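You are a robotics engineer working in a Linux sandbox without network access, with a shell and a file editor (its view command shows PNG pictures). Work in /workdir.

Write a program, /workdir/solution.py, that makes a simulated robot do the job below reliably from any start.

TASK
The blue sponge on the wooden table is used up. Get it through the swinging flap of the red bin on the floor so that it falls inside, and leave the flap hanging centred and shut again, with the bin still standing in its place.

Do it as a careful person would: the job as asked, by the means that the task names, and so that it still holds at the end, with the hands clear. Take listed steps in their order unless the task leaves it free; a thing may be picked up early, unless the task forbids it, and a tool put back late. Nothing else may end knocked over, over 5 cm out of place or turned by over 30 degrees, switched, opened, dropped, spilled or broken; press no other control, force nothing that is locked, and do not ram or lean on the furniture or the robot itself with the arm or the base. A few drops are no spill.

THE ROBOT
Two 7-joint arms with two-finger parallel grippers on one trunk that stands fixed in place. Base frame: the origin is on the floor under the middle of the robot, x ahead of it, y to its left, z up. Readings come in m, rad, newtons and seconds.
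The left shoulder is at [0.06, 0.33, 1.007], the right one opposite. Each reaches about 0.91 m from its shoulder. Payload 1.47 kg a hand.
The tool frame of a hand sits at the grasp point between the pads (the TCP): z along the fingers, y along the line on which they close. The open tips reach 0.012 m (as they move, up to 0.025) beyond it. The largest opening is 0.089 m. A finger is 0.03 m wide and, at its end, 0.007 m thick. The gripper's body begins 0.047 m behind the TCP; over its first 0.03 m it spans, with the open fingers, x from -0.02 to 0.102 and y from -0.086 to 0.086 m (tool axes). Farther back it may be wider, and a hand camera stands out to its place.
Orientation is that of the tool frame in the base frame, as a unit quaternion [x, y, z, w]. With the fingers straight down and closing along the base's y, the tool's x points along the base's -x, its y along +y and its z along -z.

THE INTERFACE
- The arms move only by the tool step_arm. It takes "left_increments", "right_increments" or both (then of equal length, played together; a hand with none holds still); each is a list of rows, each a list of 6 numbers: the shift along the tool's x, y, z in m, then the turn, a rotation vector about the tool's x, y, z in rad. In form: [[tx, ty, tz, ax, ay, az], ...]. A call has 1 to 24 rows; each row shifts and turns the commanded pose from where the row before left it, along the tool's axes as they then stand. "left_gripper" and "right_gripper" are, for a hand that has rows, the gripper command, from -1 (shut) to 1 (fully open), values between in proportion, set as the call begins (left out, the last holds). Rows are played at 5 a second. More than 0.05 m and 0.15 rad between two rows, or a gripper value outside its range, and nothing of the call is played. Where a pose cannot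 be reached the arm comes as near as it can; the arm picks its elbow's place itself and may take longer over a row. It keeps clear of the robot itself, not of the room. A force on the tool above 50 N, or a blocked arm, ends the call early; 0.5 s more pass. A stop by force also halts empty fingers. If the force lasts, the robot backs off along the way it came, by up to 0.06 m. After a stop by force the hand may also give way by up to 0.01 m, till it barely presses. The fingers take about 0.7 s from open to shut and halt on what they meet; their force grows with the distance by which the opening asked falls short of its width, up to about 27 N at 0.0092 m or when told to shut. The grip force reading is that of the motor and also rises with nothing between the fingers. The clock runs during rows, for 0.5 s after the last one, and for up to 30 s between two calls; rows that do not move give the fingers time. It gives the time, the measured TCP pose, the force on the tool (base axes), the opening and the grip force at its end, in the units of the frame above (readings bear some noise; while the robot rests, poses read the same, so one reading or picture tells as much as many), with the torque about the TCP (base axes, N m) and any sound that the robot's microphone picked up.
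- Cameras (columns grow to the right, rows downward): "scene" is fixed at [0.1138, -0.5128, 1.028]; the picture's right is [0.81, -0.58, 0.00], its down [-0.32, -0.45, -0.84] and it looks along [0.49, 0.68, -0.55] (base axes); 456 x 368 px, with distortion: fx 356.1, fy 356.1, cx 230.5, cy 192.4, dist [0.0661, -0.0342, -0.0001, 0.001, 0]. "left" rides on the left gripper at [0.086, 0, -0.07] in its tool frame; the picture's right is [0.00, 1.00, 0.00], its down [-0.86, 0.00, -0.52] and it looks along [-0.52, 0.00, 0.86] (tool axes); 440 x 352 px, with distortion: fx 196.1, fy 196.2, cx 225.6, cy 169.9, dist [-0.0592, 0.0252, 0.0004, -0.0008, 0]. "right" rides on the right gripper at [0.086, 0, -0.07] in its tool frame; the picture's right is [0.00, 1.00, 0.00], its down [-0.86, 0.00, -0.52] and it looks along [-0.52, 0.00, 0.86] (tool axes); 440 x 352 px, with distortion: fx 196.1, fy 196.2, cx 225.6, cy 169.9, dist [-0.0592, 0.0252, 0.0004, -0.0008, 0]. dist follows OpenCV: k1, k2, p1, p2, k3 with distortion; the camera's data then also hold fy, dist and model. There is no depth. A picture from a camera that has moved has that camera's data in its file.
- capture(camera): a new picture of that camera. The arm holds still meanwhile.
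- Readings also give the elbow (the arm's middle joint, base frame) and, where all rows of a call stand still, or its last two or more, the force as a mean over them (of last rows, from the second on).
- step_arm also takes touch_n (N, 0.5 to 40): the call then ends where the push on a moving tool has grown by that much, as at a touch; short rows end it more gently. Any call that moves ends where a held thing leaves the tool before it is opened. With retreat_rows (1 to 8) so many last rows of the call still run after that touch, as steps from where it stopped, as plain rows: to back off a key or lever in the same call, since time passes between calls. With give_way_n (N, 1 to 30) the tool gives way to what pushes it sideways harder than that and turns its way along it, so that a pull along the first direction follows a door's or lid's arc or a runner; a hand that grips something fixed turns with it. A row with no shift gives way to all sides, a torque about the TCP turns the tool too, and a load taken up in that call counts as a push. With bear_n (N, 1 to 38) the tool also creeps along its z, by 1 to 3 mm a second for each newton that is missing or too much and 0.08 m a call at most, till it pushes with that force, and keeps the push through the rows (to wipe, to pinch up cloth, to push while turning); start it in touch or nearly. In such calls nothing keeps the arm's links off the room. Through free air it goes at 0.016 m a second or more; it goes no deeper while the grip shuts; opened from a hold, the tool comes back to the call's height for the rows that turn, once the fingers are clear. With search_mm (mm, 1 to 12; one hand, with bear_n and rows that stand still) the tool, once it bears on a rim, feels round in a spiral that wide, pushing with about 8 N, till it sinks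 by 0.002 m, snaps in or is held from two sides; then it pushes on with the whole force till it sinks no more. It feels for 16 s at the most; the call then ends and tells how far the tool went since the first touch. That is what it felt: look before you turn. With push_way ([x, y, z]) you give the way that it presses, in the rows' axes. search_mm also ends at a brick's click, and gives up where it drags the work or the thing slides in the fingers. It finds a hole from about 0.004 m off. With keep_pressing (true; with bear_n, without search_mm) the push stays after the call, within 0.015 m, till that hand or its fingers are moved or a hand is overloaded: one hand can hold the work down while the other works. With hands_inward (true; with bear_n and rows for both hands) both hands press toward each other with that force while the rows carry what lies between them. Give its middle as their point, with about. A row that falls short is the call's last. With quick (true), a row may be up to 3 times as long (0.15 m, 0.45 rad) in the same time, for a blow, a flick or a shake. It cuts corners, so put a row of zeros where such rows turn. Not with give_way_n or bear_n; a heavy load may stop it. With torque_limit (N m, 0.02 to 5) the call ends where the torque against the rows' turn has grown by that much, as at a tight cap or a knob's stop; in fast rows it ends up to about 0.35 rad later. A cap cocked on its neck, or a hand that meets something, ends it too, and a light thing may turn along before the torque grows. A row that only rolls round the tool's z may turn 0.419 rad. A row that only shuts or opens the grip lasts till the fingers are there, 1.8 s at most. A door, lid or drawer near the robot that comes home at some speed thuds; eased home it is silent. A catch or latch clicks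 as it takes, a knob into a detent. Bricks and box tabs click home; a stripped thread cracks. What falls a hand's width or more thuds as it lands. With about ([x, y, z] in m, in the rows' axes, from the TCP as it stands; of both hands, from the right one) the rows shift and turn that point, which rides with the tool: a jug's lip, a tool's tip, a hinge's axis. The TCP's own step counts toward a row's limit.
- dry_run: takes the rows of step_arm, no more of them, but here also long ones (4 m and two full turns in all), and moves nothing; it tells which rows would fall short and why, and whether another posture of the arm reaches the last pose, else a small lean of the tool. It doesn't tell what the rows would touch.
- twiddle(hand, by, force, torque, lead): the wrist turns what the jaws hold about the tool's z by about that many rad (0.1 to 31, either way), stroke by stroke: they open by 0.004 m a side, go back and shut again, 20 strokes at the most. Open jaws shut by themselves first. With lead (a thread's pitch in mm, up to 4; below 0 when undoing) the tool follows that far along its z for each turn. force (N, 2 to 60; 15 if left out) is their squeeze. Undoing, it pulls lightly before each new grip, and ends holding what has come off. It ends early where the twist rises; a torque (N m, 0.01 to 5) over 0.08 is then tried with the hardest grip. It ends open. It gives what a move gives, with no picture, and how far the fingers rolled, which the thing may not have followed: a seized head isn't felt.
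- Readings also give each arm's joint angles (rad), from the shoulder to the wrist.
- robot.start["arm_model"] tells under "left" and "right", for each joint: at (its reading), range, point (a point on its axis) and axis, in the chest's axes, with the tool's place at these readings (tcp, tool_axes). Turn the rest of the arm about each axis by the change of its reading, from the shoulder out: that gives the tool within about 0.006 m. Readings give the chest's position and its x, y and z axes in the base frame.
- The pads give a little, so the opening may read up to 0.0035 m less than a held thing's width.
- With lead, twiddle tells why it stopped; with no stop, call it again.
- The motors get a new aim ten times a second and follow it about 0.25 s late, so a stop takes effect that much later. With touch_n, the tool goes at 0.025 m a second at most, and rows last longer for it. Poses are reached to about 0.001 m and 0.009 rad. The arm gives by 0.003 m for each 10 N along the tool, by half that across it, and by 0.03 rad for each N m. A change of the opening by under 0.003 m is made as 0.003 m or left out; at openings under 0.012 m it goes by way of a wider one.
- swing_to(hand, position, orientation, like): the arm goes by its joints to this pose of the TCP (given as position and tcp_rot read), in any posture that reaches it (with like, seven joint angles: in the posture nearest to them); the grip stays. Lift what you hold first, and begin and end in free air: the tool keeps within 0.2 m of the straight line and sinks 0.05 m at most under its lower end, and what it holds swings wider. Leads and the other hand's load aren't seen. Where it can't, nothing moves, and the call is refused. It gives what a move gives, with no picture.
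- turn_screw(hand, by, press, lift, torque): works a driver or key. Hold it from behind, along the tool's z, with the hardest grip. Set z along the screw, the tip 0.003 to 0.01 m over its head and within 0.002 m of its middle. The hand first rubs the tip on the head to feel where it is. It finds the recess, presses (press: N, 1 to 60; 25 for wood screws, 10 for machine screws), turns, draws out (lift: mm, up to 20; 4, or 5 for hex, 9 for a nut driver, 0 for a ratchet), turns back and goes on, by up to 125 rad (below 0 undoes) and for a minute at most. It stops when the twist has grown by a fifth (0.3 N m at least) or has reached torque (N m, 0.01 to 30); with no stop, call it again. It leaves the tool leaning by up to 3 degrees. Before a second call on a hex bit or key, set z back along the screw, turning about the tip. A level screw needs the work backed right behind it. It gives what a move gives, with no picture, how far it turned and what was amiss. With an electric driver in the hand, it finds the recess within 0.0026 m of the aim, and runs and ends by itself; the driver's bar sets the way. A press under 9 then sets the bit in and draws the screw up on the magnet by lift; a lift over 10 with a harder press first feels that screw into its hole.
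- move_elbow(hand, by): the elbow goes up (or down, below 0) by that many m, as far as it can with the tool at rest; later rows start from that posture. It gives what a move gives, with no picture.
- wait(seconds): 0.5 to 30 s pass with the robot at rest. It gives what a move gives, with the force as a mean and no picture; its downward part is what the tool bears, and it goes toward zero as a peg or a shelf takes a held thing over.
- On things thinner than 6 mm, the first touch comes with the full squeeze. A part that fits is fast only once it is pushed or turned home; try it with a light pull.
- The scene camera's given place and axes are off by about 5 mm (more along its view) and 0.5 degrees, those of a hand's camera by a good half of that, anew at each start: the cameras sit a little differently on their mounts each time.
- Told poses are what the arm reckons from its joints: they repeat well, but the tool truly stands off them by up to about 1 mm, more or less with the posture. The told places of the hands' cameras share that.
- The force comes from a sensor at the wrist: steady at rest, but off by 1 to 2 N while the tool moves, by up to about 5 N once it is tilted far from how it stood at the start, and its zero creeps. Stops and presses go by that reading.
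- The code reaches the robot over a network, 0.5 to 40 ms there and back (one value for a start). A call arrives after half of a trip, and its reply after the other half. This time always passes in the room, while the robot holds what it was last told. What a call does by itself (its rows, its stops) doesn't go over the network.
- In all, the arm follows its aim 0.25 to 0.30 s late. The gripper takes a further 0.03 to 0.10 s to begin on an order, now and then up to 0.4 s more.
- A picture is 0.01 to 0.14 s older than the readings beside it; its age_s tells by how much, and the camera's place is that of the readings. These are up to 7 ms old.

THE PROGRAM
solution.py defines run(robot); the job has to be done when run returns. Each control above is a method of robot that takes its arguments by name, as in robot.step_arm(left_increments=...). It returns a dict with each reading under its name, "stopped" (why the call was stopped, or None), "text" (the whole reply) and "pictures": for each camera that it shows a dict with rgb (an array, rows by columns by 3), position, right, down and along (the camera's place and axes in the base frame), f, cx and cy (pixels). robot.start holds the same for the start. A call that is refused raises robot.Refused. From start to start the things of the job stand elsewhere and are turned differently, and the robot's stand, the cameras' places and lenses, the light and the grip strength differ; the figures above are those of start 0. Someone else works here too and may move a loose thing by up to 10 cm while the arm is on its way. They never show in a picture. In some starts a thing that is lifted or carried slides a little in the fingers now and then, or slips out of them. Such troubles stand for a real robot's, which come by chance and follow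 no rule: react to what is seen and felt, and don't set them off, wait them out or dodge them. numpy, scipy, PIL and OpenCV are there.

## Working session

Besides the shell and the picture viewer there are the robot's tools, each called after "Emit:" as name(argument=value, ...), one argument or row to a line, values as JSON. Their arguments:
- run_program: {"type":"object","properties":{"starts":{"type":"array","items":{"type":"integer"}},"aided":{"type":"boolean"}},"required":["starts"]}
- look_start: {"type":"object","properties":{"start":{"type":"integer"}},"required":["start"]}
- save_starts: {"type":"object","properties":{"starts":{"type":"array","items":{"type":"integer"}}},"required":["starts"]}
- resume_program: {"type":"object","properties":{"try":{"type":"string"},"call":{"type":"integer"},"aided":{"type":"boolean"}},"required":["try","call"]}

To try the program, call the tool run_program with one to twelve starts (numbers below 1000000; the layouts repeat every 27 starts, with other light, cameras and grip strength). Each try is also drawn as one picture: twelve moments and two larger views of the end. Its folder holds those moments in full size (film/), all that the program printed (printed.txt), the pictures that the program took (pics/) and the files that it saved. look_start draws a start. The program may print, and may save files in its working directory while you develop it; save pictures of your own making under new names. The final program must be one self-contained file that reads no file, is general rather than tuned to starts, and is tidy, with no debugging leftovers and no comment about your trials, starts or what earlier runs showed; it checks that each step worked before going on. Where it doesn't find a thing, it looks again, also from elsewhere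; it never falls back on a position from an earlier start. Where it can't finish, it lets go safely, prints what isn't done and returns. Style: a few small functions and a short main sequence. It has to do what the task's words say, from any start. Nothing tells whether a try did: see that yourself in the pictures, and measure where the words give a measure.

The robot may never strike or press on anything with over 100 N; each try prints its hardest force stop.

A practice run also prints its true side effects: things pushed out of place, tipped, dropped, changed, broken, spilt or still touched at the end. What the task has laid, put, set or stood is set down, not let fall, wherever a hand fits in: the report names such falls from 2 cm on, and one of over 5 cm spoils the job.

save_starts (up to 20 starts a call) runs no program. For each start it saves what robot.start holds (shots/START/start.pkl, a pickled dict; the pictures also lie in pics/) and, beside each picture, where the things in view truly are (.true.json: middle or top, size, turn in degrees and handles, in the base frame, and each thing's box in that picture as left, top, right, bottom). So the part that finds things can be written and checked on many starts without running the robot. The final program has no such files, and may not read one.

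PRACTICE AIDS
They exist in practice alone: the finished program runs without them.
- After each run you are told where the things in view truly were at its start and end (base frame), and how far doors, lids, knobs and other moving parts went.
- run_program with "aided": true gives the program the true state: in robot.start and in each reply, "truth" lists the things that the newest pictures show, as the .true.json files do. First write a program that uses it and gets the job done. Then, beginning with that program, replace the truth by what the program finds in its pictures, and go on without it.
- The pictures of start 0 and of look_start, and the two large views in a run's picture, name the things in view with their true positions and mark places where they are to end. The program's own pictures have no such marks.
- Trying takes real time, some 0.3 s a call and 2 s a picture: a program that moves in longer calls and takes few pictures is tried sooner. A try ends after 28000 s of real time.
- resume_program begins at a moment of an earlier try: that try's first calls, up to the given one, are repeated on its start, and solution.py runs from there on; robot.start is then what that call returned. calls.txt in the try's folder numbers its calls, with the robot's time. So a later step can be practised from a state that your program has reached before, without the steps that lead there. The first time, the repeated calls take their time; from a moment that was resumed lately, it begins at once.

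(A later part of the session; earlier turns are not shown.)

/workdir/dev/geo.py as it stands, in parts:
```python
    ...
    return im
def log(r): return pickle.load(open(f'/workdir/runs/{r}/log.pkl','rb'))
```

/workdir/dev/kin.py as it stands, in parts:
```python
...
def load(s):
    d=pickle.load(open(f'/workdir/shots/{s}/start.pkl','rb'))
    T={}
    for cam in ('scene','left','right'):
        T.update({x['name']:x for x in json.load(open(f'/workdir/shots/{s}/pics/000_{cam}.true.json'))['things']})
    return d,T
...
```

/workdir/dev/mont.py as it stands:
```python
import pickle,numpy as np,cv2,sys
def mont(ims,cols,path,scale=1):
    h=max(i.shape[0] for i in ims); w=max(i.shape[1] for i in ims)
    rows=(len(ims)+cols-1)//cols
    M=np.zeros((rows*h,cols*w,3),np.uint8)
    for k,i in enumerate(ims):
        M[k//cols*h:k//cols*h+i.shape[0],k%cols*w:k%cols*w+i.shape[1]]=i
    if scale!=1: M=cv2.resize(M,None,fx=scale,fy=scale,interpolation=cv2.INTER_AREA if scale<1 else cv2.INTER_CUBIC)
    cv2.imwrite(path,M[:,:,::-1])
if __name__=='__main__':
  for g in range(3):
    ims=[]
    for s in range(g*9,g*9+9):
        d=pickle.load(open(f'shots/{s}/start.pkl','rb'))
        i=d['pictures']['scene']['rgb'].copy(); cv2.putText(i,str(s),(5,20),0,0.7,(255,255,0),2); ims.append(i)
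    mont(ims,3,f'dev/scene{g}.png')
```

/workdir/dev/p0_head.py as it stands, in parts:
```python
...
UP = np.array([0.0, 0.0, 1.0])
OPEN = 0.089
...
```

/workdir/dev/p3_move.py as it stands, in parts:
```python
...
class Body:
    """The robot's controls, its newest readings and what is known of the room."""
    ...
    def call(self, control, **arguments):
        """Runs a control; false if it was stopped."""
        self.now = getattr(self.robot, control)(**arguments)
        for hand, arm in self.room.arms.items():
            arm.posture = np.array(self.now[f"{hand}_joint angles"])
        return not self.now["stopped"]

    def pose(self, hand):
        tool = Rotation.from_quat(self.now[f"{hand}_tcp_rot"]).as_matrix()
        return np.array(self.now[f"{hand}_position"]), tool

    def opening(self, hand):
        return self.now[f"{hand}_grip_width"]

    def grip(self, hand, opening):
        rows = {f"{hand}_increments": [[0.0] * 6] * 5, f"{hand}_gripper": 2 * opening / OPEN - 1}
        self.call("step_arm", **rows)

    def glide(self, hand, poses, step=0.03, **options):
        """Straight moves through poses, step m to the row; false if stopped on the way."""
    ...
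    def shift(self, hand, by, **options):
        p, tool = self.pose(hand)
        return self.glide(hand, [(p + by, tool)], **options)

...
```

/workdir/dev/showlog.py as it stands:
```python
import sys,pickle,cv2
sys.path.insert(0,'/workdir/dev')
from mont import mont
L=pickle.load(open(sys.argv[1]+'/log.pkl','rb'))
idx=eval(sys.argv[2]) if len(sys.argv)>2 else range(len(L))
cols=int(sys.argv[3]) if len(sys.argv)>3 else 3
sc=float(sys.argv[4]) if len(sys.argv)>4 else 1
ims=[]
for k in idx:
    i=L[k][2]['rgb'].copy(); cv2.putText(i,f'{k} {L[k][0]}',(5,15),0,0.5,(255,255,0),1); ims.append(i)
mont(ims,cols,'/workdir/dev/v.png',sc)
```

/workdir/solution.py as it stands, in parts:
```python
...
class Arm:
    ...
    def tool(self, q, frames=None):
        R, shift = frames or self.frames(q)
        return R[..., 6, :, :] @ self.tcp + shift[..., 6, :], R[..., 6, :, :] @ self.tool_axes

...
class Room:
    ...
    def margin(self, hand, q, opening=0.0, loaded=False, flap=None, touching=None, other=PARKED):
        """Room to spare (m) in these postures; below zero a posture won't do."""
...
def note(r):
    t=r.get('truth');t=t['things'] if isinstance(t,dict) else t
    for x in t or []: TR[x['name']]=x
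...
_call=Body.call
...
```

Emit:
run_program(
  starts=[28,47,30,31,33,34,35,36,37,38,39,40],
  aided=true,
)

```text
start 28: the program ran to its end; ended at 174 s after 103 calls; force stops 0; side effects: none; picture: runs/011_start28/film.png
truly, at the start (base frame, m): sponge middle [0.65, 0.32, 0.838]; oily rag bin middle [0.743, 0.068, 0.249], turned -93.0 degrees; oily rag bin flap middle [0.741, 0.068, 0.456], turned to 0.0 degrees (shut 0.0, open -62.0)
truly, at the end (base frame, m): sponge middle [0.785, 0.094, 0.054]; oily rag bin middle [0.743, 0.068, 0.249], turned -93.0 degrees; oily rag bin flap middle [0.741, 0.068, 0.456], turned to 0.7 degrees (shut 0.0, open -62.0); polishing compound middle [0.835, 0.32, 0.834], turned -90.0 degrees
truly, parts that move: oily rag bin flap turns from 0 (shut) to -62 (open) degrees: 0 at the start, 0 to 56.5 on the way, 0.7 at the end; drum pump crank turns from 0 (shut) to 360 (open) degrees: 0 at the start, 0 to 0 on the way, 0 at the end
flap 0.0 push right -5.0
   aim 58.0 pitch 60 force 0.4
flap 56.4 grip 0.0271
lifted True 0.0265 [0.65, 0.321, 0.935] [0.65  0.321 0.952]
drop -4.310966298219361
over True 0.0265 [-0.    -0.     0.017] [-0.     0.002  0.014]
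down [0.0, -0.4, -0.3]
flap 56.4 push right -6.3
   aim 1.5 pitch 50 force 2.7
flap 7.3    aim -5.8 pitch 49 force 4.2
flap 0.7 clock 174.2

start 47: the program ran to its end; ended at 200 s after 115 calls; force stops 0; side effects: none; picture: runs/011_start47/film.png
truly, at the start (base frame, m): sponge middle [0.933, 0.014, 0.838]; oily rag bin middle [0.467, 0.006, 0.249], turned -152.0 degrees; drum pump crank middle [0.445, -0.516, 0.789], turned to 0.0 degrees (shut 0.0, open 360.0); oily rag bin flap middle [0.466, 0.008, 0.456], turned to 0.0 degrees (shut 0.0, open -62.0)
truly, at the end (base frame, m): oily rag bin middle [0.467, 0.006, 0.249], turned -153.0 degrees; oily rag bin flap middle [0.466, 0.008, 0.456], turned to -0.0 degrees (shut 0.0, open -62.0); drum pump crank middle [0.445, -0.516, 0.789], turned to 0.0 degrees (shut 0.0, open 360.0)
truly, parts that move: drum pump crank turns from 0 (shut) to 360 (open) degrees: 0 at the start, 0 to 0 on the way, 0 at the end; oily rag bin flap turns from 0 (shut) to -62 (open) degrees: 0 at the start, -57.4 to 0 on the way, -0 at the end
flap 0.0 push right -3.5
   aim -58.0 pitch 62 force 0.3
flap -57.4 grip 0.0064
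grip 0.0236
lifted True 0.0204 [0.812, 0.009, 0.915] [ 0.807 -0.002  0.936]
drop -3.3120193761824104
over True 0.0072 [-0.024 -0.003  0.022] [-0.011 -0.002  0.013]
down [-0.3, 0.2, 0.2]
flap -57.4 push left -3.4
   aim -1.5 pitch 58 force 0.3
flap -3.2    aim 1.7 pitch 58 force 0.4
flap -0.0 clock 199.6

start 30: the program ran to its end; ended at 278 s after 163 calls; force stops 0; side effects: none; picture: runs/011_start30/film.png
truly, at the start (base frame, m): sponge middle [0.6, 0.32, 0.838]; oily rag bin middle [0.475, -0.012, 0.249], turned 9.0 degrees; drum pump crank middle [0.629, -0.4, 0.789], turned to 0.0 degrees (shut 0.0, open 360.0); oily rag bin flap middle [0.475, -0.014, 0.456], turned to 0.0 degrees (shut 0.0, open -62.0)
truly, at the end (base frame, m): oily rag bin middle [0.475, -0.012, 0.249], turned 9.0 degrees; oily rag bin flap middle [0.475, -0.015, 0.456], turned to -0.6 degrees (shut 0.0, open -62.0); drum pump crank middle [0.629, -0.4, 0.789], turned to 0.0 degrees (shut 0.0, open 360.0)
truly, parts that move: drum pump crank turns from 0 (shut) to 360 (open) degrees: 0 at the start, 0 to 0 on the way, 0 at the end; oily rag bin flap turns from 0 (shut) to -62 (open) degrees: 0 at the start, -1.2 to 56.4 on the way, -0.6 at the end
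flap 0.0 push right -3.5
   aim 58.0 pitch 44 force 0.4
flap 56.4 grip 0.0251
lifted True 0.0245 [0.599, 0.319, 0.935] [0.599 0.32  0.952]
drop -4.349577085338225
over True 0.0245 [0.    0.    0.017] [0.    0.002 0.014]
down [-0.1, -0.1, 1.1]
flap 56.4 push right -3.4
   aim 1.5 pitch 76 force 1.0
flap 3.2    aim -1.7 pitch 76 force 1.4
flap 1.0    aim -2.7 pitch 75 force 2.8
flap -1.2 push left -3.4
   aim -1.5 pitch 70 force 0.9
flap -1.2    aim -0.3 pitch 70 force 0.5
flap -1.2    aim 0.9 pitch 70 force 0.8
flap -1.1    aim 2.0 pitch 70 force 1.2
flap -0.6 clock 278.2

start 31: the program ran to its end; ended at 189 s after 114 calls; force stops 0; side effects: none; picture: runs/011_start31/film.png
truly, at the start (base frame, m): sponge middle [0.6, 0.32, 0.838]; oily rag bin middle [0.56, -0.036, 0.249], turned 146.0 degrees; drum pump crank middle [0.629, -0.4, 0.789], turned to 0.0 degrees (shut 0.0, open 360.0); oily rag bin flap middle [0.561, -0.034, 0.456], turned to 0.0 degrees (shut 0.0, open -62.0)
truly, at the end (base frame, m): oily rag bin middle [0.56, -0.036, 0.249], turned 146.0 degrees; oily rag bin flap middle [0.561, -0.034, 0.456], turned to 0.3 degrees (shut 0.0, open -62.0); drum pump crank middle [0.629, -0.4, 0.789], turned to 0.0 degrees (shut 0.0, open 360.0)
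truly, parts that move: drum pump crank turns from 0 (shut) to 360 (open) degrees: 0 at the start, 0 to 0 on the way, 0 at the end; oily rag bin flap turns from 0 (shut) to -62 (open) degrees: 0 at the start, -54.9 to 0.3 on the way, 0.3 at the end
flap 0.0 push right -3.5
   aim -58.0 pitch 43 force 2.9
flap -54.9 grip 0.0264
lifted True 0.0252 [0.599, 0.32, 0.935] [0.599 0.32  0.952]
drop -4.512566974817123
over True 0.0252 [-0.     0.     0.018] [-0.     0.002  0.014]
down [0.1, -0.6, -0.4]
flap -54.9 push left -3.4
   aim -1.5 pitch 78 force 0.2
flap -4.0    aim 2.5 pitch 78 force 0.5
flap -1.1    aim 3.6 pitch 78 force 1.2
flap 0.3 clock 189.1

start 33: the program ran to its end; ended at 176 s after 100 calls; force stops 0; side effects: none; picture: runs/011_start33/film.png
truly, at the start (base frame, m): sponge middle [0.6, 0.32, 0.838]; oily rag bin middle [0.636, -0.018, 0.249], turned -106.0 degrees; drum pump crank middle [0.629, -0.4, 0.789], turned to 0.0 degrees (shut 0.0, open 360.0); oily rag bin flap middle [0.634, -0.017, 0.456], turned to 0.0 degrees (shut 0.0, open -62.0)
truly, at the end (base frame, m): oily rag bin middle [0.636, -0.018, 0.249], turned -106.0 degrees; oily rag bin flap middle [0.634, -0.017, 0.456], turned to 0.0 degrees (shut 0.0, open -62.0); blunt centre punch middle [0.625, 0.55, 0.826], turned -88.0 degrees; drum pump crank middle [0.629, -0.4, 0.789], turned to 0.0 degrees (shut 0.0, open 360.0); polishing compound middle [0.785, 0.32, 0.834], turned -90.0 degrees
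truly, parts that move: drum pump crank turns from 0 (shut) to 360 (open) degrees: 0 at the start, 0 to 0 on the way, 0 at the end; oily rag bin flap turns from 0 (shut) to -62 (open) degrees: 0 at the start, 0 to 57.5 on the way, 0 at the end
flap 0.0 push right -3.7
   aim 58.0 pitch 68 force 1.5
flap 57.5 grip 0.0288
lifted True 0.028 [0.598, 0.32, 0.934] [0.598 0.32  0.952]
drop -3.8136396954911436
over True 0.028 [-0.    -0.     0.018] [-0.     0.002  0.014]
down [0.2, 0.1, -0.1]
flap 57.5 push right -3.5
   aim 1.5 pitch 76 force 1.3
flap 2.7    aim -1.2 pitch 76 force 0.8
flap 0.0 clock 175.9

start 34: the program crashed; ended at 104 s after 57 calls; force stops 0; side effects: rag bin flap was changed; sponge is still touched; picture: runs/011_start34/film.png
truly, at the start (base frame, m): sponge middle [0.6, 0.37, 0.838]; oily rag bin middle [0.594, 0.076, 0.249], turned 17.0 degrees; drum pump crank middle [0.629, -0.35, 0.789], turned to 0.0 degrees (shut 0.0, open 360.0); oily rag bin flap middle [0.595, 0.074, 0.456], turned to 0.0 degrees (shut 0.0, open -62.0)
truly, at the end (base frame, m): sponge middle [0.729, 0.089, 0.772]; oily rag bin middle [0.594, 0.076, 0.249], turned 17.0 degrees; polishing compound middle [0.785, 0.37, 0.834], turned -90.0 degrees; polishing compound middle [0.845, 0.37, 0.834], turned -90.0 degrees; polishing compound middle [0.905, 0.37, 0.834], turned -90.0 degrees; oily rag bin flap middle [0.601, 0.052, 0.471], turned to -57.7 degrees (shut 0.0, open -62.0)
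truly, parts that move: drum pump crank turns from 0 (shut) to 360 (open) degrees: 0 at the start, 0 to 0 on the way, 0 at the end; oily rag bin flap turns from 0 (shut) to -62 (open) degrees: 0 at the start, -57.7 to 0 on the way, -57.7 at the end
flap 0.0 push left -3.9
   aim -58.0 pitch 69 force 2.0
flap -57.7 grip 0.0244
lifted True 0.0241 [0.598, 0.37, 0.934] [0.598 0.369 0.952]
drop -4.39189629155972
Traceback (most recent call last):
  File "solution.py", line 577, in run
    try: main(robot)
         ~~~~^^^^^^^
  File "solution.py", line 569, in main
    ok=body.go_to(plan,loaded=True);snap(body,hand,'over');print('over',ok,body.opening(hand),(np.array(TR['sponge']['centre'])-body.pose(hand)[0])@body.pose(hand)[1],held.mean(0))
  File "solution.py", line 489, in go_to
    return self.swing(plan.hand, plan.path[0], **state)
           ~~~~~~~~~~^^^^^^^^^^^^^^^^^^^^^^^^^^^^^^^^^^
  File "solution.py", line 477, in swing
    if not self.call("swing_to", hand=hand, position=p.tolist(), like=q.tolist(),
           ~~~~~~~~~^^^^^^^^^^^^^^^^^^^^^^^^^^^^^^^^^^^^^^^^^^^^^^^^^^^^^^^^^^^^^
  File "solution.py", line 512, in call
    ok=_call(self,control,**a);note(self.now)
  File "solution.py", line 430, in call
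    self.now = getattr(self.robot, control)(**arguments)
               ~~~~~~~~~~~~~~~~~~~~~~~~~~~~^^^^^^^^^^^^^
Refused: it found no way there; nothing moved

start 35: the program ran to its end; ended at 176 s after 99 calls; force stops 0; side effects: none; picture: runs/011_start35/film.png
truly, at the start (base frame, m): sponge middle [0.65, 0.32, 0.838]; oily rag bin middle [0.674, -0.011, 0.249], turned -171.0 degrees; drum pump crank middle [0.679, -0.4, 0.789], turned to 0.0 degrees (shut 0.0, open 360.0); oily rag bin flap middle [0.674, -0.009, 0.456], turned to 0.0 degrees (shut 0.0, open -62.0)
truly, at the end (base frame, m): sponge middle [0.692, 0.027, 0.022]; oily rag bin middle [0.674, -0.011, 0.249], turned -171.0 degrees; oily rag bin flap middle [0.674, -0.009, 0.456], turned to -0.4 degrees (shut 0.0, open -62.0)
truly, parts that move: drum pump crank turns from 0 (shut) to 360 (open) degrees: 0 at the start, 0 to 0 on the way, 0 at the end; oily rag bin flap turns from 0 (shut) to -62 (open) degrees: 0 at the start, -0.4 to 56.2 on the way, -0.4 at the end
flap 0.0 push left -4.2
   aim 58.0 pitch 67 force 0.9
flap 56.2 grip 0.03
lifted True 0.0297 [0.65, 0.321, 0.935] [0.65  0.32  0.952]
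drop -4.341759738921209
over True 0.0297 [ 0.    -0.001  0.017] [ 0.    -0.001  0.014]
down [0.0, -0.2, -0.6]
flap 56.2 push right -3.4
   aim 1.5 pitch 60 force 0.8
flap 3.3    aim -1.8 pitch 60 force 0.7
flap -0.4 clock 175.5

start 36: the program ran to its end; ended at 177 s after 98 calls; force stops 0; side effects: none; picture: runs/011_start36/film.png
truly, at the start (base frame, m): sponge middle [0.6, 0.32, 0.838]; oily rag bin middle [0.698, -0.054, 0.249], turned -154.0 degrees; drum pump crank middle [0.629, -0.4, 0.789], turned to 0.0 degrees (shut 0.0, open 360.0); polishing compound middle [0.785, 0.32, 0.834], turned -90.0 degrees; polishing compound middle [0.845, 0.32, 0.834], turned -90.0 degrees; polishing compound middle [0.905, 0.32, 0.834], turned -90.0 degrees; oily rag bin flap middle [0.697, -0.052, 0.456], turned to 0.0 degrees (shut 0.0, open -62.0); blunt centre punch middle [0.625, 0.55, 0.826], turned -88.0 degrees; blunt centre punch middle [0.685, 0.55, 0.826], turned -92.0 degrees
truly, at the end (base frame, m): sponge middle [0.661, -0.017, 0.022]; oily rag bin middle [0.698, -0.054, 0.249], turned -154.0 degrees; oily rag bin flap middle [0.697, -0.052, 0.456], turned to 0.3 degrees (shut 0.0, open -62.0); polishing compound middle [0.785, 0.32, 0.834], turned -90.0 degrees; polishing compound middle [0.845, 0.32, 0.834], turned -90.0 degrees; blunt centre punch middle [0.625, 0.55, 0.826], turned -88.0 degrees
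truly, parts that move: drum pump crank turns from 0 (shut) to 360 (open) degrees: 0 at the start, 0 to 0 on the way, 0 at the end; oily rag bin flap turns from 0 (shut) to -62 (open) degrees: 0 at the start, 0 to 56.5 on the way, 0.3 at the end
flap 0.0 push right -4.2
   aim 58.0 pitch 72 force 2.4
flap 56.5 grip 0.0251
lifted True 0.0248 [0.599, 0.321, 0.934] [0.599 0.321 0.952]
drop -4.652334744919623
over True 0.0248 [-0.    -0.     0.017] [-0.     0.002  0.014]
down [-0.7, -0.2, -0.6]
flap 56.5 push right -3.7
   aim 1.5 pitch 63 force 1.2
flap 2.2    aim -0.7 pitch 63 force 0.8
flap 0.3 clock 176.9

start 37: the program ran to its end; ended at 181 s after 103 calls; force stops 0; side effects: none; picture: runs/011_start37/film.png
truly, at the start (base frame, m): sponge middle [0.6, 0.32, 0.838]; oily rag bin middle [0.546, 0.037, 0.249], turned 33.0 degrees; drum pump crank middle [0.629, -0.4, 0.789], turned to 0.0 degrees (shut 0.0, open 360.0); oily rag bin flap middle [0.547, 0.035, 0.456], turned to 0.0 degrees (shut 0.0, open -62.0)
truly, at the end (base frame, m): oily rag bin middle [0.546, 0.037, 0.249], turned 33.0 degrees; oily rag bin flap middle [0.547, 0.035, 0.456], turned to -0.1 degrees (shut 0.0, open -62.0); polishing compound middle [0.785, 0.32, 0.834], turned -90.0 degrees
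truly, parts that move: drum pump crank turns from 0 (shut) to 360 (open) degrees: 0 at the start, 0 to 0 on the way, 0 at the end; oily rag bin flap turns from 0 (shut) to -62 (open) degrees: 0 at the start, -56.8 to 0 on the way, -0.1 at the end
flap 0.0 push left -3.8
   aim -58.0 pitch 71 force 2.3
flap -56.8 grip 0.0245
lifted True 0.024 [0.6, 0.32, 0.935] [0.599 0.32  0.952]
drop -4.387717425034797
over True 0.024 [ 0.    -0.001  0.016] [-0.     0.001  0.014]
down [-0.6, -0.5, -0.3]
flap -56.8 push left -3.4
   aim -1.5 pitch 64 force 1.3
flap -3.6    aim 2.1 pitch 64 force 1.5
flap -0.1 clock 181.1

start 38: the program ran to its end; ended at 160 s after 94 calls; force stops 0; side effects: none; picture: runs/011_start38/film.png
truly, at the start (base frame, m): sponge middle [0.65, 0.37, 0.838]; oily rag bin middle [0.548, -0.003, 0.249], turned -151.0 degrees; drum pump crank middle [0.679, -0.35, 0.789], turned to 0.0 degrees (shut 0.0, open 360.0); oily rag bin flap middle [0.547, -0.001, 0.456], turned to 0.0 degrees (shut 0.0, open -62.0)
truly, at the end (base frame, m): oily rag bin middle [0.548, -0.003, 0.249], turned -151.0 degrees; oily rag bin flap middle [0.547, -0.002, 0.456], turned to 0.8 degrees (shut 0.0, open -62.0)
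truly, parts that move: drum pump crank turns from 0 (shut) to 360 (open) degrees: 0 at the start, 0 to 0 on the way, 0 at the end; oily rag bin flap turns from 0 (shut) to -62 (open) degrees: 0 at the start, 0 to 56.8 on the way, 0.8 at the end
flap 0.0 push left -3.6
   aim 58.0 pitch 44 force 2.4
flap 56.8 grip 0.0265
lifted True 0.0255 [0.649, 0.37, 0.934] [0.649 0.369 0.953]
drop -4.3891705184821115
over True 0.0255 [-0.    -0.     0.018] [ 0.    -0.001  0.014]
down [-0.4, 0.6, -0.1]
flap 56.8 push left -3.4
   aim 1.5 pitch 75 force 0.4
flap 3.0    aim -1.5 pitch 75 force 0.8
flap 0.8 clock 160.5

start 39: the program ran to its end; ended at 159 s after 92 calls; force stops 0; side effects: none; picture: runs/011_start39/film.png
truly, at the start (base frame, m): sponge middle [0.65, 0.32, 0.838]; oily rag bin middle [0.426, 0.061, 0.249], turned 65.0 degrees; oily rag bin flap middle [0.428, 0.06, 0.456], turned to 0.0 degrees (shut 0.0, open -62.0); drum pump crank middle [0.679, -0.4, 0.789], turned to 0.0 degrees (shut 0.0, open 360.0)
truly, at the end (base frame, m): oily rag bin middle [0.426, 0.061, 0.249], turned 65.0 degrees; oily rag bin flap middle [0.428, 0.06, 0.456], turned to -0.2 degrees (shut 0.0, open -62.0); polishing compound middle [0.835, 0.32, 0.834], turned -90.0 degrees
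truly, parts that move: oily rag bin flap turns from 0 (shut) to -62 (open) degrees: 0 at the start, -0.2 to 56.8 on the way, -0.2 at the end; drum pump crank turns from 0 (shut) to 360 (open) degrees: 0 at the start, 0 to 0 on the way, 0 at the end
flap 0.0 push right -3.6
   aim 58.0 pitch 64 force 1.7
flap 56.8 grip 0.0247
lifted True 0.0244 [0.65, 0.32, 0.934] [0.65  0.32  0.952]
drop -4.342050342955174
over True 0.0244 [ 0.    -0.001  0.018] [-0.     0.001  0.015]
down [-1.6, 1.4, -0.4]
flap 56.8 push left -3.4
   aim 1.5 pitch 53 force 2.1
flap 3.1    aim -1.6 pitch 54 force 2.2
flap -0.2 clock 158.8

start 40: the program ran to its end; ended at 175 s after 99 calls; force stops 0; side effects: none; picture: runs/011_start40/film.png
truly, at the start (base frame, m): sponge middle [0.6, 0.37, 0.838]; oily rag bin middle [0.502, 0.096, 0.249], turned -11.0 degrees; drum pump crank middle [0.629, -0.35, 0.789], turned to 0.0 degrees (shut 0.0, open 360.0); oily rag bin flap middle [0.502, 0.094, 0.456], turned to 0.0 degrees (shut 0.0, open -62.0)
truly, at the end (base frame, m): oily rag bin middle [0.502, 0.096, 0.249], turned -11.0 degrees; oily rag bin flap middle [0.502, 0.094, 0.456], turned to 0.5 degrees (shut 0.0, open -62.0); drum pump crank middle [0.629, -0.35, 0.789], turned to 0.0 degrees (shut 0.0, open 360.0)
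truly, parts that move: drum pump crank turns from 0 (shut) to 360 (open) degrees: 0 at the start, 0 to 0 on the way, 0 at the end; oily rag bin flap turns from 0 (shut) to -62 (open) degrees: 0 at the start, 0 to 56.5 on the way, 0.5 at the end
flap 0.0 push left -3.5
   aim 58.0 pitch 60 force 2.1
flap 56.5 grip 0.0256
lifted True 0.0252 [0.599, 0.37, 0.935] [0.599 0.37  0.953]
drop -4.455943652739907
over True 0.0252 [0.001 0.    0.018] [ 0.    -0.002  0.014]
down [0.2, 0.2, 0.4]
flap 56.5 push left -3.4
   aim 1.5 pitch 65 force 0.3
flap 2.7    aim -1.2 pitch 65 force 1.5
flap 0.5 clock 174.7
```

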